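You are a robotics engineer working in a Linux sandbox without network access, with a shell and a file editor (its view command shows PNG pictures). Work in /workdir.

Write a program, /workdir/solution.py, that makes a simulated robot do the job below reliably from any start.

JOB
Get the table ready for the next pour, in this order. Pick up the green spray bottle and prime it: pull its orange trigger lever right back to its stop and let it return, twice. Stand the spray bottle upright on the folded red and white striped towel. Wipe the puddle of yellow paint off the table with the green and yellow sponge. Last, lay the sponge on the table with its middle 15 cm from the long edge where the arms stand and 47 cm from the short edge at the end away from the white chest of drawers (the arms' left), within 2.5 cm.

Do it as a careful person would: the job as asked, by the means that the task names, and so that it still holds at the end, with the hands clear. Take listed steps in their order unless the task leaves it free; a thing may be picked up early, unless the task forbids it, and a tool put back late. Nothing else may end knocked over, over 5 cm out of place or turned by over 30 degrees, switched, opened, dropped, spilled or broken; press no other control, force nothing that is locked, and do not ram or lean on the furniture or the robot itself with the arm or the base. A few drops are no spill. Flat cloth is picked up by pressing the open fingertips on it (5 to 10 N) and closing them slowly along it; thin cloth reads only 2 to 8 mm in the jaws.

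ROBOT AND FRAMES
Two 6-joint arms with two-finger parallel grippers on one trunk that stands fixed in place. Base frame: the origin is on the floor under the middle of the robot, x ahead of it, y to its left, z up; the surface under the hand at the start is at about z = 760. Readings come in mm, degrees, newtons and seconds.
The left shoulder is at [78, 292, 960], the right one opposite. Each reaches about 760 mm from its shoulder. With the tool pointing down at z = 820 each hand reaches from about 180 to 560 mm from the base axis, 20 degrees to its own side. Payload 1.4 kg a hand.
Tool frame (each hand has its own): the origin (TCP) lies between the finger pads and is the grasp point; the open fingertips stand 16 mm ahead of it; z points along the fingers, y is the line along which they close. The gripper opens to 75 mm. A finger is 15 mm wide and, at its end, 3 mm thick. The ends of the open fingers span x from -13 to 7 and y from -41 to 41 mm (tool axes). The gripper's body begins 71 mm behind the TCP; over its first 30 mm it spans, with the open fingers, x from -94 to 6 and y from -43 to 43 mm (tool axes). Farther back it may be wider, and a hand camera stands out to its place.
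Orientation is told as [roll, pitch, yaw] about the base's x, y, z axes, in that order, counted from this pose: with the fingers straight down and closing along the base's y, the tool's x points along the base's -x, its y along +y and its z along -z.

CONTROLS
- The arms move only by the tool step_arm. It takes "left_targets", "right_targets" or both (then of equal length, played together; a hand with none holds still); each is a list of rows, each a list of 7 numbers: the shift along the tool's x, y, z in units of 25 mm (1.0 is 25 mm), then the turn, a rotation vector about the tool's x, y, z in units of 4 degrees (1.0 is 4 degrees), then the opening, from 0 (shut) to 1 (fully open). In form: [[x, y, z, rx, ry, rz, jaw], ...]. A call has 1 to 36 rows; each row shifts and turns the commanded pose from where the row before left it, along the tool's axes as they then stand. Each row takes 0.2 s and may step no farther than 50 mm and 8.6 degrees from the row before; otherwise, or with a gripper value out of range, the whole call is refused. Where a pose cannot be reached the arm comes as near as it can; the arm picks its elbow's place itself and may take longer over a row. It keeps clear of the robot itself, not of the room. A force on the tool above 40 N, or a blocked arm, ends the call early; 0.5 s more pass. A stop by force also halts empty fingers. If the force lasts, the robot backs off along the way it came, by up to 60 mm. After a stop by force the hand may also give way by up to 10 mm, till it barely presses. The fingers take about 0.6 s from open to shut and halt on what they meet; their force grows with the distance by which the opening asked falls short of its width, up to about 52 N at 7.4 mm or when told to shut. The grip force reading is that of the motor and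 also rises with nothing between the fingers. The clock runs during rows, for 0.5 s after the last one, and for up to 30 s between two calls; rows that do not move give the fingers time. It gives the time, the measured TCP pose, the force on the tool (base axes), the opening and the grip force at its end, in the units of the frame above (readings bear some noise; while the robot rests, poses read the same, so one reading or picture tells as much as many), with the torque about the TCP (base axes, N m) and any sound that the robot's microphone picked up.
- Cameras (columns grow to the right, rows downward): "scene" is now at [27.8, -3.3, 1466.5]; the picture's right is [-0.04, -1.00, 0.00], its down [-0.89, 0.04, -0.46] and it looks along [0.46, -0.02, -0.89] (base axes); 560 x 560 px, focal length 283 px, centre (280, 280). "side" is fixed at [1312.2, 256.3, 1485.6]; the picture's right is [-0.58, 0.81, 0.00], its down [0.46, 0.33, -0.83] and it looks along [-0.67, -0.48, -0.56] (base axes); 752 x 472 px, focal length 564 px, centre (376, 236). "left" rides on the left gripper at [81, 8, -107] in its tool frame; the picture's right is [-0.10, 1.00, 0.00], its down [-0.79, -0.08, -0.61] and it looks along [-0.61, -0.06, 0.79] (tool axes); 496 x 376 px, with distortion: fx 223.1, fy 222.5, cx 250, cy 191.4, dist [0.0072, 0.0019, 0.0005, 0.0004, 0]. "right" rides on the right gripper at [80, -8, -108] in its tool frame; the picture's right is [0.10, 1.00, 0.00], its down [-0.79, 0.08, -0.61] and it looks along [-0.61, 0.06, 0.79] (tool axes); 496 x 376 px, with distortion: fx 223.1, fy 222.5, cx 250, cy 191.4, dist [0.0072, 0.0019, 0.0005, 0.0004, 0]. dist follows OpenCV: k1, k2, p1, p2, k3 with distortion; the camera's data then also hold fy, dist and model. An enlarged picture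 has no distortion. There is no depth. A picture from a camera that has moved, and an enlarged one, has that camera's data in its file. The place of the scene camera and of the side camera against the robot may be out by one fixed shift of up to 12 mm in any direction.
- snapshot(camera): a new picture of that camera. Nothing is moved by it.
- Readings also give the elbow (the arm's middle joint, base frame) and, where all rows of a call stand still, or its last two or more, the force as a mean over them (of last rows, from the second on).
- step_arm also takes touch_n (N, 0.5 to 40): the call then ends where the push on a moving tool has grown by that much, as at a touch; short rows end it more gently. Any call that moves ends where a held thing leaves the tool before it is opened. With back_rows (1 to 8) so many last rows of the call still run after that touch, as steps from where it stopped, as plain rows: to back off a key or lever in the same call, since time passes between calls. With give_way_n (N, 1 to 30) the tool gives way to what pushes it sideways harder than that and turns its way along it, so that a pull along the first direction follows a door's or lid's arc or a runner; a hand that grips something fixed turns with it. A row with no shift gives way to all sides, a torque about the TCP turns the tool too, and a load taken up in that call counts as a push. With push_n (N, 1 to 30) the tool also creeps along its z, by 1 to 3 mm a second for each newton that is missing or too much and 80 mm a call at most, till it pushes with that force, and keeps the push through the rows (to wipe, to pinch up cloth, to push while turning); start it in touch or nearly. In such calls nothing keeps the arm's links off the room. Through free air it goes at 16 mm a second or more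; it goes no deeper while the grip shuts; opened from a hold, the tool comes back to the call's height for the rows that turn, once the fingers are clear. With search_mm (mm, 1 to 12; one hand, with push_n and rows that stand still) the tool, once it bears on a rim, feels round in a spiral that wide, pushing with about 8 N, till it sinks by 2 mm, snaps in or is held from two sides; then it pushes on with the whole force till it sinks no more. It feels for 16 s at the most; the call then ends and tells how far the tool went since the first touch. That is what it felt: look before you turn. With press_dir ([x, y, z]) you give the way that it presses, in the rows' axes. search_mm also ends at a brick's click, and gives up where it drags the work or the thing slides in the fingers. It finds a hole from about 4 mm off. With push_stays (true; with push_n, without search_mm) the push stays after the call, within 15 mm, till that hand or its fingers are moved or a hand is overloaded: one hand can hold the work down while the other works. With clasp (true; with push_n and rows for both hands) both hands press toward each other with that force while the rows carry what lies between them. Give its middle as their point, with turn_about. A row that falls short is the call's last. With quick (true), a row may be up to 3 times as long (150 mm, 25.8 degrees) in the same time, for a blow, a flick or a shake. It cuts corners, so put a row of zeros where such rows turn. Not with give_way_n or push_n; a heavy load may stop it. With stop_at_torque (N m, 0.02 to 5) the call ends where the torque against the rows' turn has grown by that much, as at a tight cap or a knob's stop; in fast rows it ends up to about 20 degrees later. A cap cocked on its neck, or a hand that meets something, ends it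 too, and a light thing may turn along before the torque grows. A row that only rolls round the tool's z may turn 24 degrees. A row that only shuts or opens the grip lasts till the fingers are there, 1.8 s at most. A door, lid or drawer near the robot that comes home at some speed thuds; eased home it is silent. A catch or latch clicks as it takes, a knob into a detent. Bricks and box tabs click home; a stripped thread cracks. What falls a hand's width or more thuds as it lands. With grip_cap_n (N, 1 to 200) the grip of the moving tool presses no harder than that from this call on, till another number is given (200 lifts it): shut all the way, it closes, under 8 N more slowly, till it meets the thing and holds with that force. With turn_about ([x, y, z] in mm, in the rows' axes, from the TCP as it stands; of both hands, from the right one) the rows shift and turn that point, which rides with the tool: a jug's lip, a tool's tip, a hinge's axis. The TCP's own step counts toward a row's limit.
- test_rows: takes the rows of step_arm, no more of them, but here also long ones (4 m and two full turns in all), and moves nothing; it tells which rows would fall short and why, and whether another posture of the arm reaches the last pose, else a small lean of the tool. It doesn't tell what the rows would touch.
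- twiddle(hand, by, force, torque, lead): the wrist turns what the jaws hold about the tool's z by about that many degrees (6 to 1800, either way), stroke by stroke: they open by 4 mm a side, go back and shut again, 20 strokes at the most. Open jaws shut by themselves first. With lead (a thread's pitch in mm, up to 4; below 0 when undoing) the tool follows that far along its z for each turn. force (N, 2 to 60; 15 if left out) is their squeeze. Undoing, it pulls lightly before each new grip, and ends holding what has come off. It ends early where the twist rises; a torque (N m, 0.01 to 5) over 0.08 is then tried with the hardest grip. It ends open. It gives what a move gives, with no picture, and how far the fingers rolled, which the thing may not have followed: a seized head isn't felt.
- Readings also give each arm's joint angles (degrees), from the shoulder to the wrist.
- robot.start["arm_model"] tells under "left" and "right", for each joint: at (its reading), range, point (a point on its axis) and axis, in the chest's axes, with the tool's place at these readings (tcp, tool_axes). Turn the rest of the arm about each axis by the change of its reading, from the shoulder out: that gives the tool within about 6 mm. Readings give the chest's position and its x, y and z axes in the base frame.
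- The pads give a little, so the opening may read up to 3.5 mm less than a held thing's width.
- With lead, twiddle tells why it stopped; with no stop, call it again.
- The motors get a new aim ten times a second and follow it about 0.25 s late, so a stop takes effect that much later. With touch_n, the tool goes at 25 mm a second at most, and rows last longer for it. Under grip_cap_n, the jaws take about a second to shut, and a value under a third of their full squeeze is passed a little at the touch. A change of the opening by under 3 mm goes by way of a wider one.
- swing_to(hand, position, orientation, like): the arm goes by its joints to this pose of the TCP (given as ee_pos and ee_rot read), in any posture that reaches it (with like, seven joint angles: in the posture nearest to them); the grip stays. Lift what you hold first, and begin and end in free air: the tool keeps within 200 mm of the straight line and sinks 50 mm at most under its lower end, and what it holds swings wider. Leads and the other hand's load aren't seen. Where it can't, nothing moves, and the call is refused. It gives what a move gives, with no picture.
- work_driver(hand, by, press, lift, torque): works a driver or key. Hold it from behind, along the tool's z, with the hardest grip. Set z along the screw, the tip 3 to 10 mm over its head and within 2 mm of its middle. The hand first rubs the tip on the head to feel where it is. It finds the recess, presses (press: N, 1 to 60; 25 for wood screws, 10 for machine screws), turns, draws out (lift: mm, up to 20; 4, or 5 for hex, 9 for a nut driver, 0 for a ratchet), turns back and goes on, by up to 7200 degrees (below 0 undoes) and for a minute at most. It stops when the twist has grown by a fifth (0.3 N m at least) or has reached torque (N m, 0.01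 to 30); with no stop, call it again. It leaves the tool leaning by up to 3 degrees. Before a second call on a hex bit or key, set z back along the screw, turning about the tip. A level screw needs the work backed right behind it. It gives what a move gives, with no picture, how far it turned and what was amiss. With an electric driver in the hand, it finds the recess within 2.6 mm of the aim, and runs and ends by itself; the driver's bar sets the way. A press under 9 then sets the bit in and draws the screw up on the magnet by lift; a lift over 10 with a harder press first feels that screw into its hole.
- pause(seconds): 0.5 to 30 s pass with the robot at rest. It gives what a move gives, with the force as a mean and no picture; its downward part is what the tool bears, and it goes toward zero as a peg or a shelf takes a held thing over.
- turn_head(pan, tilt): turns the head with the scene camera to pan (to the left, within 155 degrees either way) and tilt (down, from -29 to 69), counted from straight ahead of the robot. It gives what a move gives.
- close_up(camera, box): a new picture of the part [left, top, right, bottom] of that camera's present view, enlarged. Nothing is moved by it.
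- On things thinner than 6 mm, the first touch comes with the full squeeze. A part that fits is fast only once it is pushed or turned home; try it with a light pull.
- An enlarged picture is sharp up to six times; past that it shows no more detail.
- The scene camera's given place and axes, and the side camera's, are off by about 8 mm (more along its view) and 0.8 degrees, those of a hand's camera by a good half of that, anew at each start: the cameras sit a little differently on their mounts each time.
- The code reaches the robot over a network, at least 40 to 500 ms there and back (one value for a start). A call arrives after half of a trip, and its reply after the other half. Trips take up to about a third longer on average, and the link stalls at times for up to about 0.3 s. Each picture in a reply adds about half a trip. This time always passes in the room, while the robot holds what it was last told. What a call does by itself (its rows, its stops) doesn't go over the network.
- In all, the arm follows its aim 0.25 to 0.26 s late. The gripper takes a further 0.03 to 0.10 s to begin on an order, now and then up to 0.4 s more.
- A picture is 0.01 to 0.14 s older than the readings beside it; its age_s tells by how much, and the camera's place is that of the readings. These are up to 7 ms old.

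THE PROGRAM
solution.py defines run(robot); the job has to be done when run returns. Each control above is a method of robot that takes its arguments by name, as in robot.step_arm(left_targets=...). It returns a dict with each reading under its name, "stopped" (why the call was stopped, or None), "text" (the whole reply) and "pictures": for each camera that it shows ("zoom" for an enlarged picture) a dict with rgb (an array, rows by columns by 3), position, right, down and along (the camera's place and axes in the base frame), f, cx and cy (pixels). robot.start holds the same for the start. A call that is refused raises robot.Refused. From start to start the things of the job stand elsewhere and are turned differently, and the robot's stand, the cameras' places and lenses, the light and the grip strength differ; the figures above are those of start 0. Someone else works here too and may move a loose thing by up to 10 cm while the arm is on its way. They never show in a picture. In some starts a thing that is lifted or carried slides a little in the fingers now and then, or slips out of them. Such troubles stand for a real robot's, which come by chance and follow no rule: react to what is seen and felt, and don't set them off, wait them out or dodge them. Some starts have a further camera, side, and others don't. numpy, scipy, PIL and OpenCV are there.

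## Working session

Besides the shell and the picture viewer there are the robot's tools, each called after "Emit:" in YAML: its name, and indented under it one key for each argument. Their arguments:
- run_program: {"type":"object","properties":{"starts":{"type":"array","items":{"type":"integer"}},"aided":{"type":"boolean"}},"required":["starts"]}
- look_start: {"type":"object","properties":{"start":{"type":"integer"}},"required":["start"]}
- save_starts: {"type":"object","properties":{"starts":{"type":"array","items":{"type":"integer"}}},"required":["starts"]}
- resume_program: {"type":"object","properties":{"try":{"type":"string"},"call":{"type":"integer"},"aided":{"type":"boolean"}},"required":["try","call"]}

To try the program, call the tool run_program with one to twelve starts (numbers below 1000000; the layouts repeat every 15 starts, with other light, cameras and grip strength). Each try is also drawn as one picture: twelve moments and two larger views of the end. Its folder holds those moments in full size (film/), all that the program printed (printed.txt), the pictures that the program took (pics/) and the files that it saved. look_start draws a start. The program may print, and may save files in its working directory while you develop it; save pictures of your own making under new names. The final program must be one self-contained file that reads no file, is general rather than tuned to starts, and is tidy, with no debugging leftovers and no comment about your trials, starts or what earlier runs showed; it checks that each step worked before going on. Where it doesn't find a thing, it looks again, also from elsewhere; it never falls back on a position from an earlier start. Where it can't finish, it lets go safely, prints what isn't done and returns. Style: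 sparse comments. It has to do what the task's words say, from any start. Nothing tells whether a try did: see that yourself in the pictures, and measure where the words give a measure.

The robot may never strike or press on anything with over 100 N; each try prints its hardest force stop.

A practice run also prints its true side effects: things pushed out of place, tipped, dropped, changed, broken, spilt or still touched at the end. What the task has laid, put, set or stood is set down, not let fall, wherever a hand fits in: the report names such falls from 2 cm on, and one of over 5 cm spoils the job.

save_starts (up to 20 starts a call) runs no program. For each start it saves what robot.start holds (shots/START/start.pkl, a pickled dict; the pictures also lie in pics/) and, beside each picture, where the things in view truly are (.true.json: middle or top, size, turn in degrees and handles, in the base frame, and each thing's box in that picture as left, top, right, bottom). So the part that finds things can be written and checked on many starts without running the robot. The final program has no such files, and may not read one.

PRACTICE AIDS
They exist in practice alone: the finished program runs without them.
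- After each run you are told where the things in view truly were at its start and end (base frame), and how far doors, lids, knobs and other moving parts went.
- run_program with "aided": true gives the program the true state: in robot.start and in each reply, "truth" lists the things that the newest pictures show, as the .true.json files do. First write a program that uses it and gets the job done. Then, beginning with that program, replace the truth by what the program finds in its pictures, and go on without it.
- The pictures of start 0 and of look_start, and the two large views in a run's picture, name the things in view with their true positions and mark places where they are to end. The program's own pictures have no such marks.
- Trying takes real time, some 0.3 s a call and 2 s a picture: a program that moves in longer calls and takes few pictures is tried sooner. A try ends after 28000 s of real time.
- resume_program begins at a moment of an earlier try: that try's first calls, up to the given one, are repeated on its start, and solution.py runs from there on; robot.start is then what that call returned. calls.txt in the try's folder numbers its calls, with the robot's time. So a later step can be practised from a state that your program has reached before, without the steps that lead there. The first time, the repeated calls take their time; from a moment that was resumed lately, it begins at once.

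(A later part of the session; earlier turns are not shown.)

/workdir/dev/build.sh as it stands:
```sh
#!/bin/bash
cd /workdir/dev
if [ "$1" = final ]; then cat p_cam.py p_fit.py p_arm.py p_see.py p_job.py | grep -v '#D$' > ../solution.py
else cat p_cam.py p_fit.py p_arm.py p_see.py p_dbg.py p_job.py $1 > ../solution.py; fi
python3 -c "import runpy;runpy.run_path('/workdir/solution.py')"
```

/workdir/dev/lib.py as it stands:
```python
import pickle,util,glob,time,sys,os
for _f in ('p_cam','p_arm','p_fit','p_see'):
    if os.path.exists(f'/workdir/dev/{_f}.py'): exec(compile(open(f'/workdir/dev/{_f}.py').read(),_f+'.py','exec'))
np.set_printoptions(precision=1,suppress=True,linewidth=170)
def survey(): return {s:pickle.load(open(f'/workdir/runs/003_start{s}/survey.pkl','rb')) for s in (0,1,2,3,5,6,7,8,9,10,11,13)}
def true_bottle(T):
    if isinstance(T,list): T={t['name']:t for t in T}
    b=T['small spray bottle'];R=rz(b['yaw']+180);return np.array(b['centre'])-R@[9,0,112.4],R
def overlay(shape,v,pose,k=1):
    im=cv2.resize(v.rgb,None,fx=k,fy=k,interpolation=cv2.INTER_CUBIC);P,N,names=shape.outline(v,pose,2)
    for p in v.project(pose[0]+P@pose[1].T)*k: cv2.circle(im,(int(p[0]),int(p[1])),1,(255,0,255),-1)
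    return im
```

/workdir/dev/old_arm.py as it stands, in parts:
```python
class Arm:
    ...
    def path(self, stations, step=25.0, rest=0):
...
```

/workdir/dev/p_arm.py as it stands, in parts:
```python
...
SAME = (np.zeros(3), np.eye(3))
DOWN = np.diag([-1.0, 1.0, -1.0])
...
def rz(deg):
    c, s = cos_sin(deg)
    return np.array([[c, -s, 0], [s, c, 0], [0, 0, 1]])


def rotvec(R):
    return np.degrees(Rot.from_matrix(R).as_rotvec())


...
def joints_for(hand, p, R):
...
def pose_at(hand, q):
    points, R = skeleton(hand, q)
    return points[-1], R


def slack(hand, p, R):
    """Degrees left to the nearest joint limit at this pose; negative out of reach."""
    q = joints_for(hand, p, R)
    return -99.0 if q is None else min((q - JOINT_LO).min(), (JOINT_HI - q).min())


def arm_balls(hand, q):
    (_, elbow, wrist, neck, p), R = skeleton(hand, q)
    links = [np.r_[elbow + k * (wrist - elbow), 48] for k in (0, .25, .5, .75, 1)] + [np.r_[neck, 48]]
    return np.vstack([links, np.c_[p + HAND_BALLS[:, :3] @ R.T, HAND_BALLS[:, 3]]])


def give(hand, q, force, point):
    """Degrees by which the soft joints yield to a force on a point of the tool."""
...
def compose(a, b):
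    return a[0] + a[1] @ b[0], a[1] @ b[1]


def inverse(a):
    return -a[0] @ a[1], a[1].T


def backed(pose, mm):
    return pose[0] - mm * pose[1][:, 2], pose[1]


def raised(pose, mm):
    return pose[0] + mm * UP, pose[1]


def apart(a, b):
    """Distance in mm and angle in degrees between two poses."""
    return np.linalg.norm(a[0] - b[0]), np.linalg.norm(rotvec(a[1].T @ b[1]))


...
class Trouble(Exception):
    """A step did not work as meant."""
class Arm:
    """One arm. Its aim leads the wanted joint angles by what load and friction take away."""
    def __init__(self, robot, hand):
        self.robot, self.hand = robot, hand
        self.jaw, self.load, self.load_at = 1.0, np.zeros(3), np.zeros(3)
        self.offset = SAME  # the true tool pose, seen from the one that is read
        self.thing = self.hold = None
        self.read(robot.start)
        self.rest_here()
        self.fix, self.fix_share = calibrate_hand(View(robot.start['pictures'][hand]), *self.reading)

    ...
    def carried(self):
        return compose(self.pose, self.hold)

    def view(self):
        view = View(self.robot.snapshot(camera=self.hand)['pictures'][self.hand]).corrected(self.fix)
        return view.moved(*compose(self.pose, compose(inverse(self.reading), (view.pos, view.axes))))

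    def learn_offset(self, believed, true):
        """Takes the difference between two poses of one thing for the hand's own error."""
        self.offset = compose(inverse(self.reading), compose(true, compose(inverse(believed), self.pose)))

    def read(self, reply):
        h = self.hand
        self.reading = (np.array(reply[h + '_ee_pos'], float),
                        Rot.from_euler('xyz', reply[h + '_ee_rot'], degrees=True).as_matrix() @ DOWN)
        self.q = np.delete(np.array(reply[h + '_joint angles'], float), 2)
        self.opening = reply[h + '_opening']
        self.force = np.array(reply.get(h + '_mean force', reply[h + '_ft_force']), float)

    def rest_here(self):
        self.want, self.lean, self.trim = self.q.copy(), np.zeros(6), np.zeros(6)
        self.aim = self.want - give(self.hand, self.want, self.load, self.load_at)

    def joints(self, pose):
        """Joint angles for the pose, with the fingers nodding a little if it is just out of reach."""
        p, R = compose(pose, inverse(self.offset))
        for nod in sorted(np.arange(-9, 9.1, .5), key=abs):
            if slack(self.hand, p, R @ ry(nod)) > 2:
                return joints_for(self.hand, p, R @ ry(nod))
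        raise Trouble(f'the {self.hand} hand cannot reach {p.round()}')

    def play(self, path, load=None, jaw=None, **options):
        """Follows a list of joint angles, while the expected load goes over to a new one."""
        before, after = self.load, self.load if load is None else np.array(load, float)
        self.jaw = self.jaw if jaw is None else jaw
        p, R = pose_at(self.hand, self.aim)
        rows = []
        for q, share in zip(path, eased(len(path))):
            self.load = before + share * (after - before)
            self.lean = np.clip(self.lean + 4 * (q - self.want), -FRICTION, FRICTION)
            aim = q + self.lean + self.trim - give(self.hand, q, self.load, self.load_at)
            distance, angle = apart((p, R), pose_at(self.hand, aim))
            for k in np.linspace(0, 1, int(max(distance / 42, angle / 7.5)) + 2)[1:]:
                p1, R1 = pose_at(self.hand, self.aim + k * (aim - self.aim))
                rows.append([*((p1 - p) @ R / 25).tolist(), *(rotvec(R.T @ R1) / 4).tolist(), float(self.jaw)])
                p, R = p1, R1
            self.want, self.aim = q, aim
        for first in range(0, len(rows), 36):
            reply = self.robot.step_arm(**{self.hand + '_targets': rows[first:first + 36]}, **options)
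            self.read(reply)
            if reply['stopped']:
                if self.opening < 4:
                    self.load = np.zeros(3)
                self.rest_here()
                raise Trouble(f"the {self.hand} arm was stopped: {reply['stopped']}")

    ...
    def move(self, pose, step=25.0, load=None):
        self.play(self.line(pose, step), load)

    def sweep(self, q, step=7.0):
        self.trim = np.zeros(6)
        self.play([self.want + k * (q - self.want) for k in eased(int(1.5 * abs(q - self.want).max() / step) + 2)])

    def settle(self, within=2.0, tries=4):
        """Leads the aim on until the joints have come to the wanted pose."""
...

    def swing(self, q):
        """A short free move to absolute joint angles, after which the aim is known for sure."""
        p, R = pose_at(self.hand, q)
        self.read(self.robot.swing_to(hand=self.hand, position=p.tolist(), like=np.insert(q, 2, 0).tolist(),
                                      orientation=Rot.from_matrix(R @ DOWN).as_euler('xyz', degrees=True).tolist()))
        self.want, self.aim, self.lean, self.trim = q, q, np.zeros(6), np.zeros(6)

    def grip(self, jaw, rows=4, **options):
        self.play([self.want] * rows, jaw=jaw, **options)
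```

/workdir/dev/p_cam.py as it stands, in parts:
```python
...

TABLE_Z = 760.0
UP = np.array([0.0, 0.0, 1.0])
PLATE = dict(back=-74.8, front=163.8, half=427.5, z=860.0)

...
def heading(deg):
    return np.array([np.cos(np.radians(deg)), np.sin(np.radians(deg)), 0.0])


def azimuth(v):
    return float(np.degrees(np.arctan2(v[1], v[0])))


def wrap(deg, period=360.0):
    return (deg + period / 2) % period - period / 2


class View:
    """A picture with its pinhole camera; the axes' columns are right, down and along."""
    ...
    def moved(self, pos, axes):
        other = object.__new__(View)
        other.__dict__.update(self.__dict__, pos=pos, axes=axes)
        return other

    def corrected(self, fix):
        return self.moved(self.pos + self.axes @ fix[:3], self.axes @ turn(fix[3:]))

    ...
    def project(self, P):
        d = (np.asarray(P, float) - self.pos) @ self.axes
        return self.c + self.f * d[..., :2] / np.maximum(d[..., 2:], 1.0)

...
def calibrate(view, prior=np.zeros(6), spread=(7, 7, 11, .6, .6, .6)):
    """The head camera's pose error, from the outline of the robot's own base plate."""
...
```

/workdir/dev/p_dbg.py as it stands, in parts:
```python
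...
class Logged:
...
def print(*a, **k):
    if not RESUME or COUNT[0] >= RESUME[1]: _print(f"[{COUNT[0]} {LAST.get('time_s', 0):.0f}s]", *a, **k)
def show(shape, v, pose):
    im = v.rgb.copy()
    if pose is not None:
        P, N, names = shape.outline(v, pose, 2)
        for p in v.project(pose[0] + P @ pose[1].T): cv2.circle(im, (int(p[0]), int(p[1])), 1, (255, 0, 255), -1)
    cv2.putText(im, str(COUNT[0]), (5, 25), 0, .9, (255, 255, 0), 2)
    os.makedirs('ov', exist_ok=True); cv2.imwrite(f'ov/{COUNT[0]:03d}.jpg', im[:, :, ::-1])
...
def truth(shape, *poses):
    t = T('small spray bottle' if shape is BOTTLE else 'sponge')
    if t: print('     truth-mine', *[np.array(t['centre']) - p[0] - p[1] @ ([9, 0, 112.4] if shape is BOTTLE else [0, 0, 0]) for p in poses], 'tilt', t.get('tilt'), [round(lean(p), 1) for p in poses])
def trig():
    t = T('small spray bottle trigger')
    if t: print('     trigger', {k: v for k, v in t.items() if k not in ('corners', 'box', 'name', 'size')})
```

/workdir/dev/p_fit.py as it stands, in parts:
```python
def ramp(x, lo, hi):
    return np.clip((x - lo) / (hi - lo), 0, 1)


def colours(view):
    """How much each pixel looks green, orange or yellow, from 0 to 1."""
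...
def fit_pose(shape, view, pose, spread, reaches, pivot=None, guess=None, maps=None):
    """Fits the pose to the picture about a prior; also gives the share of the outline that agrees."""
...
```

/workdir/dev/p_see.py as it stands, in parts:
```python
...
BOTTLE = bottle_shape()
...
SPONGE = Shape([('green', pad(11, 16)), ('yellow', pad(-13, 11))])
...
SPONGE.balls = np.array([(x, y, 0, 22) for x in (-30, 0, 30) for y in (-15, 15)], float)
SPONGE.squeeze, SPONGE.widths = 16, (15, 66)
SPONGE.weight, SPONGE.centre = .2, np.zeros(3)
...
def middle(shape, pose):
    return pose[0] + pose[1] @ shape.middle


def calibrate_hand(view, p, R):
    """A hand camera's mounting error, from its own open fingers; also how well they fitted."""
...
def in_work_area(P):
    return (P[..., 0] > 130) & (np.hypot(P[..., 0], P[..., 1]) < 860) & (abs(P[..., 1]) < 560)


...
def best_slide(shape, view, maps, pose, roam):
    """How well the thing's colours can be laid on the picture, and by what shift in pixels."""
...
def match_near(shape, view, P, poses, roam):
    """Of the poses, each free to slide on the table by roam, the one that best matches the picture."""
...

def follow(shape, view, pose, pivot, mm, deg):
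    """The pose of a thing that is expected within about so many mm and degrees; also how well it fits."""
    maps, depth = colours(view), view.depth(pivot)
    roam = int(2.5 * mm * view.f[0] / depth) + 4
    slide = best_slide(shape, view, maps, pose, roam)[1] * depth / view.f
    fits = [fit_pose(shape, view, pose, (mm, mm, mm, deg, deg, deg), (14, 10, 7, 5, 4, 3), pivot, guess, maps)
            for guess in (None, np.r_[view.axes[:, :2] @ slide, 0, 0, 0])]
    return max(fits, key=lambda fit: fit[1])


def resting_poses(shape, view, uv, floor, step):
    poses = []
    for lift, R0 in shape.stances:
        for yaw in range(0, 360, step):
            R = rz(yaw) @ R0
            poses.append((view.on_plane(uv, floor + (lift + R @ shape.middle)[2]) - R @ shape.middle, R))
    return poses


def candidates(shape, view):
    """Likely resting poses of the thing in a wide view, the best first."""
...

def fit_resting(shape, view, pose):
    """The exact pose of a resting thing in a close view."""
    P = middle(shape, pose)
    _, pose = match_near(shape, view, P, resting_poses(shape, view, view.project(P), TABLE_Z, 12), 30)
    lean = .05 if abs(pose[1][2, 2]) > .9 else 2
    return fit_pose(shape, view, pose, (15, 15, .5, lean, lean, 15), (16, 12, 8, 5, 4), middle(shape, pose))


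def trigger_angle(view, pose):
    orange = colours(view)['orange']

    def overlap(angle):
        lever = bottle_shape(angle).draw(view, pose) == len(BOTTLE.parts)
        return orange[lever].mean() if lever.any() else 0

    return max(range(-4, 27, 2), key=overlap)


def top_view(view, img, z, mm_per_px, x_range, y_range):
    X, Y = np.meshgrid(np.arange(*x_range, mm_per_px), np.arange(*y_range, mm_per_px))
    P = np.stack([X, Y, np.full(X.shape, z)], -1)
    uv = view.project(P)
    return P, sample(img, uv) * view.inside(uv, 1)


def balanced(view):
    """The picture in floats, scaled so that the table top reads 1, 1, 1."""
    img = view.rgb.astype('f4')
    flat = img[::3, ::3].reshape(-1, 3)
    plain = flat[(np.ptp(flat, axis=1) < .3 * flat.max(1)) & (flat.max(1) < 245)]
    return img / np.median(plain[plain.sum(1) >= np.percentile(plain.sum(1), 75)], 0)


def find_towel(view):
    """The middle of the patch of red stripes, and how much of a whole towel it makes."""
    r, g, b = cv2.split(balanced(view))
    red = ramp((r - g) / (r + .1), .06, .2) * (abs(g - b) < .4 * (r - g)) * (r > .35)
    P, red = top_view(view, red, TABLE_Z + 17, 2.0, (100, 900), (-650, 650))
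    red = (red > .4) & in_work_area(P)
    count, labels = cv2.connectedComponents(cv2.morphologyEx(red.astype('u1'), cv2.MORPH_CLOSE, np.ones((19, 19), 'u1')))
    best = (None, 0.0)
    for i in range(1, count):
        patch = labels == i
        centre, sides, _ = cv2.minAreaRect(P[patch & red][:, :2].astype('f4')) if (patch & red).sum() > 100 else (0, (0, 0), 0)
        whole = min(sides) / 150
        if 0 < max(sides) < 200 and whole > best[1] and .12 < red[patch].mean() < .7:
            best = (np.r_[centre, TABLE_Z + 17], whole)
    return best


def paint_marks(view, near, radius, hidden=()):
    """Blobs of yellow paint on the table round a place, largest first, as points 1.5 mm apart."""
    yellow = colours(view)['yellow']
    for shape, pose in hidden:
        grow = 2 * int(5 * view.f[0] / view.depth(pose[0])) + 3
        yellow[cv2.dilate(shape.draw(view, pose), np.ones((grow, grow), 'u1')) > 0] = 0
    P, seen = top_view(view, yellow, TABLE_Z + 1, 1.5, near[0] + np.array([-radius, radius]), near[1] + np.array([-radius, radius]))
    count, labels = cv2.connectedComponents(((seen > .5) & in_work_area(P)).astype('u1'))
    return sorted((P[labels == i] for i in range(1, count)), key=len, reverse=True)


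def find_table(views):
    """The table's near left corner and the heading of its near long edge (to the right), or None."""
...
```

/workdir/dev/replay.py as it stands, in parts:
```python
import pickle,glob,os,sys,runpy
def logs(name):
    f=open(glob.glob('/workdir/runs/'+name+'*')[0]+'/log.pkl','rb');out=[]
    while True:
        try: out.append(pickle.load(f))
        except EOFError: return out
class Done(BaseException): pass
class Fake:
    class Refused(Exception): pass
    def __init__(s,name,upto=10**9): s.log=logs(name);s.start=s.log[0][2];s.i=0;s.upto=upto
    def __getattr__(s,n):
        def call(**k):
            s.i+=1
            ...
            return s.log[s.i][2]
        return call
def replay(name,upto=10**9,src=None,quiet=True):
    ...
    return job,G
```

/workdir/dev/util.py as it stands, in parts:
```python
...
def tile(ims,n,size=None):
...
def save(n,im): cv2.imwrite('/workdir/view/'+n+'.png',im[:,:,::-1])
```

```bash
cd /workdir/dev; python3 - <<'EOF'
s=open('p_arm.py').read()
s=s.replace('''        view = View(self.robot.snapshot(camera=self.hand)['pictures'][self.hand]).corrected(self.fix)
''','''        view = View(self.robot.snapshot(camera=self.hand)['pictures'][self.hand])
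        if self.fix_share < .85 and self.opening > 74:
            self.fix, self.fix_share = max((self.fix, self.fix_share), calibrate_hand(view, *self.reading),
                                           key=lambda fit: fit[1])
        view = view.corrected(self.fix)
''')
s=s.replace('''                if self.opening < 4:
                    self.load = np.zeros(3)
                self.rest_here()
''','''                self.halted = True
                self.rest_here()
''')
s=s.replace('''        self.want, self.lean, self.trim = self.q.copy(), np.zeros(6), np.zeros(6)
        self.aim = self.want - give(self.hand, self.want, self.load, self.load_at)
''','''        self.want, self.aim, self.lean, self.trim = self.q, self.q, np.zeros(6), np.zeros(6)
''')
s=s.replace("        self.thing = self.hold = None\n","        self.thing, self.hold, self.halted = None, None, False\n")
old=s[s.index("    def swing(self"):s.index("    def grip(self")]
s=s.replace(old,'''    def swing(self, q):
        """A short move to absolute joint angles, after which the aim is known for sure."""
        aim = q - give(self.hand, q, self.load, self.load_at)
        p, R = pose_at(self.hand, aim)
        self.read(self.robot.swing_to(hand=self.hand, position=p.tolist(), like=np.insert(aim, 2, 0).tolist(),
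                                      orientation=Rot.from_matrix(R @ DOWN).as_euler('xyz', degrees=True).tolist()))
        self.rest_here()
        self.want, self.aim, self.halted = q, aim, False

''')
open('p_arm.py','w').write(s)

s=open('p_see.py').read()
old=s[s.index("def fit_resting("):s.index("def trigger_angle")]
s=s.replace(old,'''def fit_resting(shape, view, pose, floor):
    """The exact pose of a resting thing in a close view."""
    P = middle(shape, pose)
    _, pose = match_near(shape, view, P, resting_poses(shape, view, view.project(P), floor, 12), 30)
    lean = .05 if abs(pose[1][2, 2]) > .9 and floor == TABLE_Z else 2
    return fit_pose(shape, view, pose, (15, 15, .5, lean, lean, 15), (16, 12, 8, 5, 4), middle(shape, pose))


''')
old=s[s.index("def follow("):s.index("def resting_poses")]
s=s.replace(old,'''def follow(shape, view, pose, pivot, spread):
    """The pose of a thing that is expected within a spread (mm, degrees); also how well it fits."""
    maps, depth = colours(view), view.depth(pivot)
    roam = int(2.5 * max(spread[:3]) * view.f[0] / depth) + 4
    slide = best_slide(shape, view, maps, pose, roam)[1] * depth / view.f
    fits = [fit_pose(shape, view, pose, spread, (14, 10, 7, 5, 4, 3), pivot, guess, maps)
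            for guess in (None, np.r_[view.axes[:, :2] @ slide, 0, 0, 0])]
    return max(fits, key=lambda fit: fit[1])


''')
old=s[s.index("def find_towel("):s.index("def paint_marks")]
s=s.replace(old,'''def red_stripes(view):
    """A map of the table's places, and which of them show the towel's red."""
    r, g, b = cv2.split(balanced(view))
    red = ramp((r - g) / (r + .1), .06, .2) * (abs(g - b) < .4 * (r - g)) * (r > .35)
    P, red = top_view(view, red, TOWEL_Z, 2.0, (100, 900), (-650, 650))
    return P, (red > .4) & in_work_area(P)


def find_towel(view):
    """The middle of the patch of red stripes, how much of a whole towel it makes, and its points."""
    P, red = red_stripes(view)
    count, labels = cv2.connectedComponents(cv2.morphologyEx(red.astype('u1'), cv2.MORPH_CLOSE, np.ones((19, 19), 'u1')))
    best = (None, 0.0, None)
    for patch in (labels == i for i in range(1, count)):
        points = P[patch & red]
        if len(points) > 100 and .12 < red[patch].mean() < .7:
            centre, sides, _ = cv2.minAreaRect(points[:, :2].astype('f4'))
            if max(sides) < 200 and min(sides) / 150 > best[1]:
                best = (np.r_[centre, TOWEL_Z], min(sides) / 150, points)
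    return best


''')
s=s.replace("SPONGE.squeeze, SPONGE.widths = 16, (15, 66)","SPONGE.squeeze, SPONGE.widths = 12, (15, 66)")
open('p_see.py','w').write(s)
s=open('p_cam.py').read()
s=s.replace("TABLE_Z = 760.0\n","TABLE_Z = 760.0\nTOWEL_Z = TABLE_Z + 17\n")
open('p_cam.py','w').write(s)
EOF
cat > p_job.py <<'EOF'


PARKED = np.array([-10, -15, 85, 50, 90, 0.0])
HEAD_GRIP = np.array([3, 0, 204.0])  # grasp points, each in its thing's frame
TRIGGER_GRIP = np.array([13.5, 0, 157.0])
SPONGE_GRIP = np.array([0, 0, 8.0])
CARRY = 35.0  # the carried bottle's height over the table
SPONGE_Z = TABLE_Z + 16
WIPE_FORCE = 4.5
FREE_DEPTH, CLUTTER_Z = 400.0, 895.0  # the canvas and the paints take up the back of the table
GOAL_IN, GOAL_ALONG = 150.0, 470.0
RIM = 8.0  # allowance for the table's end reaching beyond its visible outline
WIDE_LOOKS = (0, 35, -30)


def balls_of(shape, pose):
    return np.c_[pose[0] + shape.balls[:, :3] @ pose[1].T, shape.balls[:, 3]]


def gap(a, b):
    return (np.linalg.norm(a[:, None, :3] - b[None, :, :3], axis=-1) - a[:, 3:] - b[:, 3]).min()


def lean(pose):
    return np.degrees(np.arccos(np.clip(pose[1][2, 2], -1, 1)))


def upright(xy, z, yaw):
    return np.array([xy[0], xy[1], z], float), rz(yaw)


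def yaw_of(pose):
    return azimuth(pose[1][:, 0])


def flat_distance(a, b):
    return np.linalg.norm((a - b)[..., :2], axis=-1)


def off_segment(P, a, b):
    d = b - a
    return np.linalg.norm(P - a - d * np.clip((P - a) @ d / (d @ d + 1e-9), 0, 1)[..., None], axis=-1)


def spots_between_arms():
    return [np.array([x, y, TABLE_Z]) for x in range(300, 526, 25) for y in range(-100, 101, 25)]


class Head:
    """The head camera, calibrated anew for each way it looks."""

    def __init__(self, robot):
        self.robot, self.pan, self.fixes, self.wide = robot, None, {}, None

    def look(self, pan=0):
        if pan != self.pan:
            self.robot.turn_head(pan=pan, tilt=62)
            self.pan = pan
        view = View(self.robot.snapshot(camera='scene')['pictures']['scene'])
        if pan not in self.fixes:
            prior = (self.fixes[0], (7, 7, 7, .05, .05, .05)) if self.fixes else ()
            self.fixes[pan], support = calibrate(view, *prior)
            print('calibrated', pan, self.fixes[pan], support) #D
        self.wide = view.corrected(self.fixes[pan])
        return self.wide

    def zoom(self, P, radius):
        half = int(max(47, radius * self.wide.f[0] / self.wide.depth(P)))
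        u, v = np.clip(self.wide.project(P), half, self.wide.size - half).astype(int).tolist()
        reply = self.robot.close_up(camera='scene', box=[u - half, v - half, u + half, v + half])
        return View(reply['pictures']['zoom']).corrected(self.fixes[self.pan])


class Job:
    def __init__(self, robot):
        self.robot, self.head = robot, Head(robot)
        self.left, self.right = Arm(robot, 'left'), Arm(robot, 'right')
        self.places, self.table, self.towel, self.stripes, self.paint = {}, None, None, None, None
        self.pulls = 0

    # Room and routes

    def on_table(self, P):
        """Distances of P from the table's left edge and from its near edge."""
        corner, yaw = self.table
        return (P - corner) @ heading(yaw), (P - corner) @ heading(yaw + 90)

    def table_point(self, along, inward):
        corner, yaw = self.table
        return corner + along * heading(yaw) + inward * heading(yaw + 90)

    def clearance(self, balls, others=()):
        P, r = balls[:, :3], balls[:, 3]
        past_plate = np.hypot(np.maximum(P[:, 0] - PLATE['front'], 0), np.maximum(P[:, 2] - PLATE['z'], 0))
        gaps = [P[:, 2] - TABLE_Z - r, past_plate - r]
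        if self.table:
            gaps.append(np.hypot(np.maximum(FREE_DEPTH - self.on_table(P)[1], 0), np.maximum(P[:, 2] - CLUTTER_Z, 0)) - r)
        return min([np.min(gaps)] + [gap(balls, other) for other in others])

    def obstacles(self, arm, but=None):
        other = self.left if arm is self.right else self.right
        things = [balls_of(shape, pose) for shape, pose in self.places.items() if shape is not but]
        return [arm_balls(other.hand, other.q)] + things

    def ease(self, arm, poses, others=()):
        """How freely the arm takes all these poses: the least of joint slack (degrees) and room (half mm)."""
        least = min(slack(arm.hand, *pose) for pose in poses)
        if least > 0:
            room = min(self.clearance(arm_balls(arm.hand, joints_for(arm.hand, *pose)), others) for pose in poses)
            least = min(least, room / 2)
        return least

    def best_yaw(self, arm, hold, points, near, others=()):
        """The heading, close to near, with which the arm can freely have a thing at all the points."""
        def ease(yaw):
            poses = [compose((P, rz(yaw)), inverse(hold)) for P in points]
            return self.ease(arm, poses + [raised(poses[0], 25), backed(poses[-1], 90)], others)

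        yaw = max(near + np.arange(-180, 180, 10), key=lambda yaw: min(ease(yaw), 20) - abs(yaw - near) / 30)
        return yaw, ease(yaw)

    def travel(self, arm, q):
        """Takes the empty hand to these joint angles by a way that keeps clear of things."""
        others = self.obstacles(arm)

        def room(at):
            p, R = pose_at(arm.hand, at)
            tips = np.array([np.r_[p + R @ [0, y, 5], 12] for y in (-40, 40)])
            return self.clearance(np.vstack([arm_balls(arm.hand, at), tips]), others)

        def detours(at):
            pose = pose_at(arm.hand, at)
            poses = [raised(backed(pose, back), up) for back, up in ((0, 70), (60, 0), (50, 70), (0, 140), (60, 140))]
            return [[]] + [[joints_for(arm.hand, *via)] for via in poses if slack(arm.hand, *via) > 0]

        def worth(stops):
            least = min(room(a + k * (b - a)) for a, b in zip(stops, stops[1:]) for k in np.linspace(0, 1, 14))
            return min(least, 35) - 3 * len(stops)

        way = max(([arm.want] + a + b + [q] for a in detours(arm.want) for b in detours(q)), key=worth)
        print('  travel', arm.hand, len(way), round(worth(way) + 3 * len(way))) #D
        for stop in way[1:]:
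            arm.sweep(stop)

    def park(self, arm):
        if abs(arm.want - PARKED).max() > 2:
            self.travel(arm, PARKED + 1)
            arm.swing(PARKED)
        arm.offset = SAME

    # Looking

    def find(self, shape):
        for pan in WIDE_LOOKS:
            for guess in candidates(shape, self.head.look(pan))[:3]:
                view = self.head.zoom(middle(shape, guess), shape.radius + 15)
                near_towel = self.towel is not None and flat_distance(guess[0], self.towel) < 150
                pose, share = max((fit_resting(shape, view, guess, floor) for floor in (TABLE_Z, TOWEL_Z)[:1 + near_towel]),
                                  key=lambda fit: fit[1])
                print('find', shape.name, pose[0], round(yaw_of(pose)), round(lean(pose)), round(share, 2)); truth(shape, pose); show(shape, view, pose) #D
                if share > .55:
                    self.places[shape] = pose
                    return pose
        raise Trouble(f'the {shape.name} is not to be seen')

    def find_towel(self):
        for pan in WIDE_LOOKS:
            centre, whole, stripes = find_towel(self.head.look(pan))
            print('towel', centre, whole) #D
            if whole > .8:
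                self.towel, self.stripes = centre, stripes
                return
        raise Trouble('the towel is not to be seen as a whole')

    def towel_moved(self):
        """Whether red stripes now show outside the patch where they were."""
        P, red = red_stripes(self.head.look())
        points = P[red & (flat_distance(P, self.towel) < 220)]
        outline = cv2.convexHull(self.stripes[:, :2].astype('f4'))
        outside = sum(cv2.pointPolygonTest(outline, point[:2].tolist(), True) < -12 for point in points)
        print('  stripes', len(self.stripes), len(points), outside) #D
        return outside > .06 * len(self.stripes) + .05 * len(points)

    def find_paint(self):
        for pan in WIDE_LOOKS:
            marks = paint_marks(self.head.look(pan), np.array([500, 0]), 400, self.places.items())
            marks = [mark for mark in marks if len(mark) > 300 and 0 < self.on_table(mark.mean(0))[1] < FREE_DEPTH]
            if marks:
                return marks[0]
        return None

    def survey(self):
        for arm in (self.left, self.right):
            self.park(arm)
        views = [self.head.look(0)]
        for pan in (35, 60):
            views.append(self.head.look(pan))
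            self.table = find_table(views)
            if self.table:
                break
        else:
            raise Trouble("the table's edges are not to be seen")
        print('table', self.table) #D
        self.find_towel()
        self.find(SPONGE)

    def steer(self, arm, shape, spot, mm, deg):
        """Finds the hand's error against a thing from the hand's camera."""
        view, pose = arm.view(), self.places[shape]
        pivot = pose[0] + pose[1] @ spot
        seen, share = follow(shape, view, pose, pivot, [mm] * 3 + [deg] * 3)
        print('  steer', arm.hand, shape.name, seen[0] + seen[1] @ spot - pivot, rotvec(seen[1] @ pose[1].T), round(share, 2)); show(shape, view, seen) #D
        if share < .5 or np.linalg.norm(seen[0] + seen[1] @ spot - pivot) > 2.5 * mm + 6:
            raise Trouble(f'the {shape.name} is not where it was')
        arm.learn_offset(seen, pose)

    def check_hold(self, arm):
        """Measures anew how the thing sits in the fingers."""
        shape = arm.thing
        if arm.opening < shape.widths[0]:
            raise Trouble(f'the {shape.name} has slipped out')
        view = arm.view()
        view = view.moved(*compose(inverse(arm.pose), (view.pos, view.axes)))
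        seen, share = follow(shape, view, arm.hold, np.zeros(3), (6, 1, 6, 1, 5, 1))
        print('  hold', arm.hand, arm.opening, inverse(seen)[0], rotvec(seen[1] @ arm.hold[1].T), round(share, 2)); show(shape, view, seen) #D
        if share < .3:
            raise Trouble(f'the {shape.name} does not sit in the hand as it did')
        arm.hold = seen
        if np.linalg.norm(inverse(seen)[0] - arm.grasp_point) > 12:
            raise Trouble(f'the {shape.name} has slid too far in the fingers')

    def check_carried(self, arm):
        """Finds the hand's error from where the head camera sees the bottle that it carries."""
        believed = arm.carried
        view = self.head.zoom(middle(BOTTLE, believed), BOTTLE.radius + 20)
        seen, share = follow(BOTTLE, view, believed, arm.pose[0], (6, 6, 6, 2, 2, 2))
        print('  carried', believed[0], seen[0] - believed[0], rotvec(seen[1] @ believed[1].T), round(share, 2)); show(BOTTLE, view, seen); truth(BOTTLE, believed, seen) #D
        if share > .45:
            arm.learn_offset(believed, seen)

    # Picking up and letting go

    def close_in(self, arm, shape, grasp, backs):
        """Brings the open hand to a grasp, given in the thing's frame, steering by its camera."""
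        self.travel(arm, arm.joints(backed(compose(self.places[shape], grasp), backs[0])))
        self.steer(arm, shape, grasp[0], 12, 4)
        for back in backs[1:]:
            self.centre_on(arm, shape, grasp, back)

    def centre_on(self, arm, shape, grasp, back):
        goal = backed(compose(self.places[shape], grasp), back)
        for _ in range(4):
            arm.move(goal, 15)
            arm.settle()
            self.steer(arm, shape, grasp[0], 4, 1.5)
            miss = abs((arm.pose[0] - goal[0]) @ goal[1])
            print('  miss', back, miss) #D
            if (miss < (3.5, 2.5, 4)).all():
                return
        if (miss > (7, 5, 8)).any():
            raise Trouble(f'the {arm.hand} hand does not come to the {shape.name}')

    def pick(self, arm, shape, grasp, backs):
        self.close_in(arm, shape, grasp, backs)
        arm.grip(0.0, 8, grip_cap_n=shape.squeeze)
        if not shape.widths[0] < arm.opening < shape.widths[1]:
            raise Trouble(f'the fingers did not close on the {shape.name} as they should')
        arm.thing, arm.hold = shape, compose(inverse(arm.pose), self.places.pop(shape))
        arm.grasp_point = grasp[0]
        self.check_hold(arm)
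        arm.load_at = arm.hold[0] + arm.hold[1] @ shape.centre
        arm.move(raised(arm.target, 8), 2, load=-shape.weight * UP)

    def bring(self, arm, pose, step=15.0, load=None):
        arm.move(compose(pose, inverse(arm.hold)), step, load)

    def put_down(self, arm, pose):
        """Lowers the thing until it rests with a light push, opens the hand and takes it away."""
        self.bring(arm, pose, 3)
        arm.trim = np.zeros(6)
        self.bring(arm, raised(pose, -3), .6, load=.5 * UP)
        print('  put', arm.carried[0] - pose[0], round(lean(arm.carried), 1), arm.force); truth(arm.thing, arm.carried) #D
        for jaw in np.linspace(min(1.0, arm.opening / 75 + .1), 1, 3):
            arm.grip(jaw, 2)
        self.places[arm.thing] = arm.carried
        arm.thing, arm.load = None, np.zeros(3)
        arm.move(backed(arm.target, 100), 15)
        self.park(arm)

    def recover(self):
        """Sets down what the hands still hold and parks them."""
        for arm in (self.left, self.right):
            if arm.thing and arm.opening < arm.thing.widths[0]:
                self.places[arm.thing] = raised(arm.carried, TABLE_Z - arm.carried[0][2])
                arm.thing, arm.load = None, np.zeros(3)
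            if arm.halted:
                arm.swing(arm.q)
            if arm.thing is BOTTLE:
                self.stand_bottle(arm, self.nearest_stand(arm))
            elif arm.thing is SPONGE:
                self.put_down(arm, upright(arm.carried[0], SPONGE_Z, yaw_of(arm.carried)))
            elif abs(arm.want - PARKED).max() > 2:
                if arm.opening > 5:
                    arm.grip(1.0)
                arm.move(backed(arm.target, 70), 15)
                self.park(arm)
            if arm.jaw < 1:
                arm.grip(1.0)

    # The bottle

    def is_free(self, P):
        """Whether the bottle could stand at P, clear of the other things."""
        things = [(self.places[SPONGE][0], 105), (self.towel, 145)]
        if self.paint is not None:
            things.append((self.paint.mean(0), 85))
        return 70 < self.on_table(P)[1] < FREE_DEPTH - 70 and all(flat_distance(P, Q) > r for Q, r in things)

    def nearest_stand(self, arm):
        here, yaw = arm.carried[0], yaw_of(arm.carried)
        spots = [P for P in [np.r_[here[:2], TABLE_Z]] + spots_between_arms() if self.is_free(P)]
        P = min(spots + [self.towel] * (self.pulls == 2 or not spots), key=lambda P: flat_distance(P, here))
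        return P, rz(self.best_yaw(arm, arm.hold, [P], yaw)[0])

    def head_grasp(self, arm, pose):
        """The best grasp from the sides of the spray head, and how freely the arm takes it."""
        options = []
        for grasp in ((HEAD_GRIP, tool(az, tilt)) for tilt in (55, 50, 60, 45, 65, 40) for az in (0, 180)):
            at = compose(pose, grasp)
            ease = self.ease(arm, [at, backed(at, 110), raised(at, CARRY)])
            if ease > 0 and arm is self.right:
                ease = min(ease, self.best_yaw(arm, inverse(grasp), [self.towel], yaw_of(pose))[1])
            options.append((grasp, ease))
        return max(options, key=lambda option: min(option[1], 15))

    def carry_bottle(self, arm, pose):
        now = compose(arm.target, arm.hold)
        past_sponge = off_segment(self.places[SPONGE][0][:2], now[0][:2], pose[0][:2]) < 95
        far = flat_distance(now[0], pose[0]) > 15 or abs(wrap(yaw_of(now) - yaw_of(pose))) > 10
        z = max(pose[0][2], TABLE_Z + (48 if past_sponge and far else 0))
        if z > now[0][2] + 6:
            self.bring(arm, upright(now[0], z, yaw_of(now)), 8)
        self.bring(arm, upright(pose[0], z, yaw_of(pose)))
        if z > pose[0][2]:
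            self.bring(arm, pose, 8)
        arm.settle(3)

    def stand_bottle(self, arm, pose):
        self.carry_bottle(arm, raised(pose, 18))
        self.check_carried(arm)
        self.bring(arm, raised(pose, 12), 5)
        arm.settle(3)
        self.put_down(arm, pose)

    def turn_for_right_hand(self, pose):
        """The left hand stands the bottle where, and as, the right one can take it."""
        grasp, ease = self.head_grasp(self.left, pose)
        if ease < 0:
            raise Trouble('neither hand can take the bottle by its head')

        def reach(hand, there, grasp):
            at = compose(there, grasp)
            return min(slack(hand, *at), slack(hand, *backed(at, 110)))

        def worth(there):
            ease = min(reach('left', there, grasp), max(reach('right', there, (HEAD_GRIP, tool(az, 55))) for az in (0, 180)))
            return min(ease, 25) - flat_distance(there[0], pose[0]) / 20 - abs(wrap(yaw_of(there) - yaw_of(pose))) / 20

        spots = [pose[0]] + [P for P in spots_between_arms() if self.is_free(P)]
        there = max(((P, rz(yaw_of(pose) + spin)) for P in spots for spin in range(-120, 121, 15)), key=worth)
        print('turn to', there[0], yaw_of(there), worth(there)) #D
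        self.pick(self.left, BOTTLE, grasp, (110, 55, 0))
        self.stand_bottle(self.left, there)

    def take_bottle(self):
        for _ in range(3):
            pose = self.find(BOTTLE)
            if lean(pose) > 45:
                raise Trouble('the bottle lies on its side')
            grasp, ease = self.head_grasp(self.right, pose)
            print('grasp', rotvec(grasp[1]), round(ease)) #D
            if ease > 6:
                return self.pick(self.right, BOTTLE, grasp, (110, 55, 0))
            self.turn_for_right_hand(pose)
        raise Trouble('the right hand cannot take the bottle')

    def priming_place(self):
        """Where the right hand should hold the bottle, and the left hand's grasp round neck and trigger."""
        here, options = self.right.carried[0], []
        for P in [P for P in [here] + spots_between_arms() if self.is_free(P)] or [here]:
            for yaw in range(0, 360, 10):
                pose = upright(P, TABLE_Z + CARRY, yaw)
                held = slack('right', *compose(pose, inverse(self.right.hold)))
                for side in (90, -90) if held > 0 else ():
                    grasp = (TRIGGER_GRIP - 4 * heading(side), tool(side, 89))
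                    at = compose(pose, grasp)
                    ease = min(held, slack('left', *at), slack('left', *backed(at, 100)), 22)
                    options.append((ease - flat_distance(P, here) / 25, pose, grasp))
        for worth, pose, grasp in sorted(options, key=lambda option: -option[0]):
            at = compose(pose, grasp)
            if self.ease(self.left, [at, backed(at, 100), backed(at, 150)]) > 4:
                print('prime at', pose[0], yaw_of(pose), round(azimuth(at[1][:, 2])), worth) #D
                return pose, grasp
        raise Trouble('there is no room to prime the bottle')

    def trigger_angle(self):
        view = self.left.view()
        seen, share = follow(BOTTLE, view, self.places[BOTTLE], self.left.pose[0], (5, 5, 5, 3, 3, 3))
        print('  trigger', trigger_angle(view, seen), self.left.opening, round(share, 2)); trig(); show(BOTTLE, view, seen) #D
        return trigger_angle(view, seen)

    def pull_trigger(self):
        """One squeeze and release; true if the lever was seen at its stop and then back at rest."""
        self.left.grip(0.0, 10, grip_cap_n=35)
        pulled = 34 < self.left.opening < 57 and self.trigger_angle() > 13
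        self.left.grip(1.0, 6)
        return pulled and self.trigger_angle() < 7

    def prime(self):
        left, right = self.left, self.right
        self.find(BOTTLE)
        self.paint = self.find_paint()
        self.take_bottle()
        pose, grasp = self.priming_place()
        self.carry_bottle(right, pose)
        self.check_hold(right)
        self.check_carried(right)
        self.places[BOTTLE] = right.carried
        self.close_in(left, BOTTLE, grasp, (100, 45))
        for _ in range(4):
            if self.pulls < 2:
                self.centre_on(left, BOTTLE, grasp, 0)
                self.pulls += self.pull_trigger()
        left.move(backed(left.target, 100), 15)
        self.park(left)
        if self.pulls < 2:
            raise Trouble('the trigger did not go back to its stop')

    def bottle_stands(self):
        pose = self.find(BOTTLE)
        return lean(pose) < 8 and flat_distance(pose[0], self.towel) < 30 and not self.towel_moved()

    def stand_on_towel(self):
        arm = self.right
        if not arm.thing:
            if self.bottle_stands():
                return
            self.take_bottle()
        self.check_hold(arm)
        for _ in range(3):
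            if self.towel_moved():
                self.carry_bottle(arm, raised(self.nearest_stand(arm), CARRY))
                self.find_towel()
            pose = self.towel, rz(self.best_yaw(arm, arm.hold, [self.towel], yaw_of(arm.carried))[0])
            self.carry_bottle(arm, raised(pose, 18))
            self.check_hold(arm)
            if not self.towel_moved():
                break
        self.stand_bottle(arm, pose)
        if not self.bottle_stands():
            raise Trouble('the bottle does not stand on the middle of the towel')

    # The sponge

    def take_sponge(self, needed):
        """Picks up the sponge across its width, so that it can be had at the needed points."""
        arm, pose, options = self.left, self.find(SPONGE), []
        others = self.obstacles(arm, SPONGE)
        for tilt in (30, 25, 35, 20, 15, 10):
            for az in (0, 180):
                grasp = (SPONGE_GRIP, tool(az, tilt))
                at = compose(pose, grasp)
                ease = self.ease(arm, [at, backed(at, 90)], others)
                if ease > 0:
                    ease = min(ease, self.best_yaw(arm, inverse(grasp), needed, yaw_of(pose), others)[1])
                options.append((grasp, ease))
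        grasp, ease = max(options, key=lambda option: min(option[1], 10))
        print('sponge grasp', rotvec(grasp[1]), ease) #D
        if ease < 0:
            raise Trouble('the left hand cannot take the sponge')
        self.sponge_yaw = yaw_of(pose)
        self.pick(arm, SPONGE, grasp, (90, 42, 0))
        self.bring(arm, raised(arm.carried, 14), 8)

    def strokes(self, paint):
        """A path to and fro along the table that covers the paint several times."""
        along, inward = self.on_table(paint)
        ends = along.min() - 40, along.max() + 40
        mid, half = (inward.min() + inward.max()) / 2, max(np.ptp(inward) / 2 - 10, 10)
        lanes = [mid, *np.linspace(mid - half, mid + half, int(half / 12) + 2), mid, mid]
        return [self.table_point(ends[(i + k) % 2], lane) + (SPONGE_Z - TABLE_Z) * UP
                for i, lane in enumerate(lanes) for k in (0, 1)]

    def rub(self, arm, path):
        yaw, ease = self.best_yaw(arm, arm.hold, path, yaw_of(arm.carried), self.obstacles(arm))
        print('rub', yaw, ease) #D
        self.bring(arm, (path[0] + 18 * UP, rz(yaw)))
        arm.settle(3)
        self.check_hold(arm)
        self.bring(arm, (path[0], rz(yaw)), 4)
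        self.bring(arm, (path[0] - 4 * UP, rz(yaw)), 1, load=WIPE_FORCE * UP)
        for P in path[1:]:
            if flat_distance(P, compose(arm.target, arm.hold)[0]) > 1:
                self.bring(arm, (P - 4 * UP, rz(yaw)), 14)
                print('  stroke', arm.carried[0] - P, arm.force, arm.opening); truth(SPONGE, arm.carried) #D
        self.bring(arm, (path[-1], rz(yaw)), 1, load=np.zeros(3))
        self.bring(arm, (path[-1] + 20 * UP, rz(yaw)), 6)

    def paint_left(self, arm, paint):
        """Holds the sponge aside and looks at the place where the paint was."""
        centre, eye = paint.mean(0), self.head.look().pos
        along, inward = self.on_table(centre)
        options = []
        for du, dn in ((du, dn) for du in (-130, -170, -210, 130) for dn in (0, -50, -100)):
            P = self.table_point(along + du, inward + dn) + (SPONGE_Z + 20 - TABLE_Z) * UP
            yaw, ease = self.best_yaw(arm, arm.hold, [P], yaw_of(arm.carried), self.obstacles(arm))
            if ease > 3:
                balls = arm_balls(arm.hand, joints_for(arm.hand, *compose((P, rz(yaw)), inverse(arm.hold))))
                options.append((min((off_segment(balls[:, :3], eye, centre) - balls[:, 3]).min(), 45), (P, rz(yaw))))
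        if not options:
            raise Trouble('the hand cannot get out of the way of the view')
        clear, pose = max(options, key=lambda option: option[0])
        self.bring(arm, pose)
        view = self.head.zoom(centre, 130)
        marks = [mark for mark in paint_marks(view, centre, 90, [(SPONGE, arm.carried)], faint=True)
                 if len(mark) > 5 and flat_distance(mark.mean(0), arm.carried[0]) > 75]
        print('aside', pose[0], clear, [len(m) for m in marks]); show(SPONGE, view, arm.carried) #D
        return np.vstack(marks) if marks else None

    def wipe(self):
        arm = self.left
        self.find(SPONGE)
        paint = self.find_paint()
        paint = self.paint = self.paint if paint is None else paint
        if paint is None:
            raise Trouble('the paint is not to be seen')
        print('paint', len(paint), paint.mean(0)) #D
        self.take_sponge(self.strokes(paint))
        for _ in range(4):
            self.rub(arm, self.strokes(paint))
            paint = self.paint_left(arm, self.paint)
            if paint is None:
                return
        raise Trouble('some paint is left on the table')

    def lay_sponge(self):
        arm = self.left
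        goal = self.table_point(GOAL_ALONG - RIM, GOAL_IN) + (SPONGE_Z - TABLE_Z) * UP
        if not arm.thing:
            if flat_distance(self.find(SPONGE)[0], goal) < 9:
                return
            self.take_sponge([goal])
        pose = goal, rz(self.best_yaw(arm, arm.hold, [goal], self.sponge_yaw, self.obstacles(arm))[0])
        self.bring(arm, raised(pose, 16))
        self.check_hold(arm)
        self.bring(arm, raised(pose, 10), 5)
        arm.settle()
        self.put_down(arm, pose)
        off = flat_distance(self.find(SPONGE)[0], goal)
        print('sponge off', off) #D
        if off > 9:
            raise Trouble(f'the sponge lies {off:.0f} mm off its place')

    def attempt(self, step, tries=6):
        for _ in range(tries):
            try:
                step()
                return True
            except (Trouble, self.robot.Refused) as trouble:
                print(f'{step.__name__}: {trouble}')
            for _ in range(3):
                try:
                    self.recover()
                    break
                except (Trouble, self.robot.Refused) as trouble:
                    print(f'letting go: {trouble}')
        return False

    def do(self):
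        steps = [(self.survey, 'finding the things'), (self.prime, 'priming the bottle'),
                 (self.stand_on_towel, 'standing the bottle on the towel'), (self.wipe, 'wiping up the paint'),
                 (self.lay_sponge, 'laying the sponge in its place')]
        for i, (step, _) in enumerate(steps):
            if not self.attempt(step):
                print('Not done:', ', '.join(name for _, name in steps[i:]))
                return
        print('Done.')


def run(robot):
    robot = Logged(robot) #D
    Job(robot).do()
EOF
cat > t26.py <<'EOF'
from lib import *
import replay
L=replay.logs('010_start5');ims=[]
for k in (95,108,121,143):
    v=View(L[k][2]['pictures']['zoom']);im=cv2.GaussianBlur(v.rgb.astype('f4'),(0,0),2);r,g,b=cv2.split(im);y=((r+g)/2-b)/((r+g)/2+15);y-=np.median(y)
    ims.append(cv2.applyColorMap(np.clip(y*1500+100,0,255).astype('u1'),cv2.COLORMAP_JET)[:,:,::-1][::2,::2]);print(y[280,280],v.rgb[280,280],v.rgb[280,380])
util.save('a',util.tile(ims,4))
EOF
python3 t26.py
```

```text
0.85778296 [230 187   0] [176 171 159]
0.021512948 [155 150 135] [163 159 148]
-0.00018455088 [160 156 146] [163 158 147]
-0.0014783219 [158 153 143] [162 158 147]
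```

View /workdir/view/a.png

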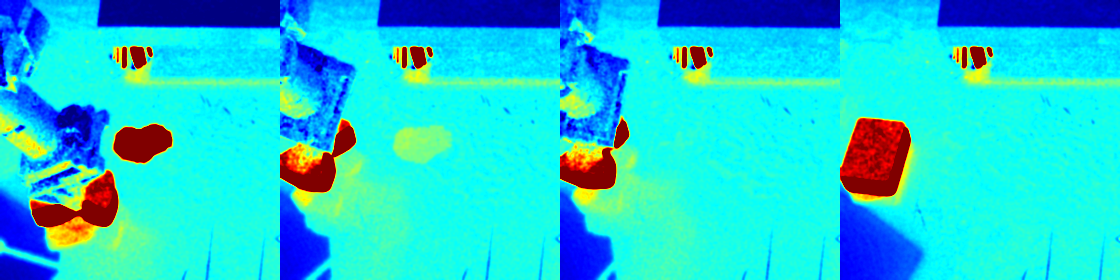

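```bash
cd /workdir/dev; python3 - <<'EOF'
s=open('p_see.py').read()
s=s.replace('''def paint_marks(view, near, radius, hidden=()):
    """Blobs of yellow paint on the table round a place, largest first, as points 1.5 mm apart."""
    yellow = colours(view)['yellow']
''','''def yellow_tinge(view):
    """Which pixels of a close view of the table are even a little more yellow than the rest."""
    r, g, b = cv2.split(cv2.GaussianBlur(view.rgb.astype('f4'), (0, 0), 1.5))
    level = (r + g) / 2
    tinge = (level - b) / (level + 15)
    return ramp(tinge - np.median(tinge), .07, .11) * (level > .6 * np.median(level))


def paint_marks(view, yellow, near, radius, hidden):
    """Yellow blobs on the table round a place, largest first, as points 1.5 mm apart."""
''')
open('p_see.py','w').write(s)
s=open('p_job.py').read()
s=s.replace("            marks = paint_marks(self.head.look(pan), np.array([500, 0]), 400, self.places.items())\n","            view = self.head.look(pan)\n            marks = paint_marks(view, colours(view)['yellow'], np.array([500, 0]), 400, self.places.items())\n")
s=s.replace("paint_marks(view, centre, 90, [(SPONGE, arm.carried)], faint=True)","paint_marks(view, yellow_tinge(view), centre, 80, [(SPONGE, arm.carried)])")
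open('p_job.py','w').write(s)
EOF
./build.sh
```

```text
(no output)
```

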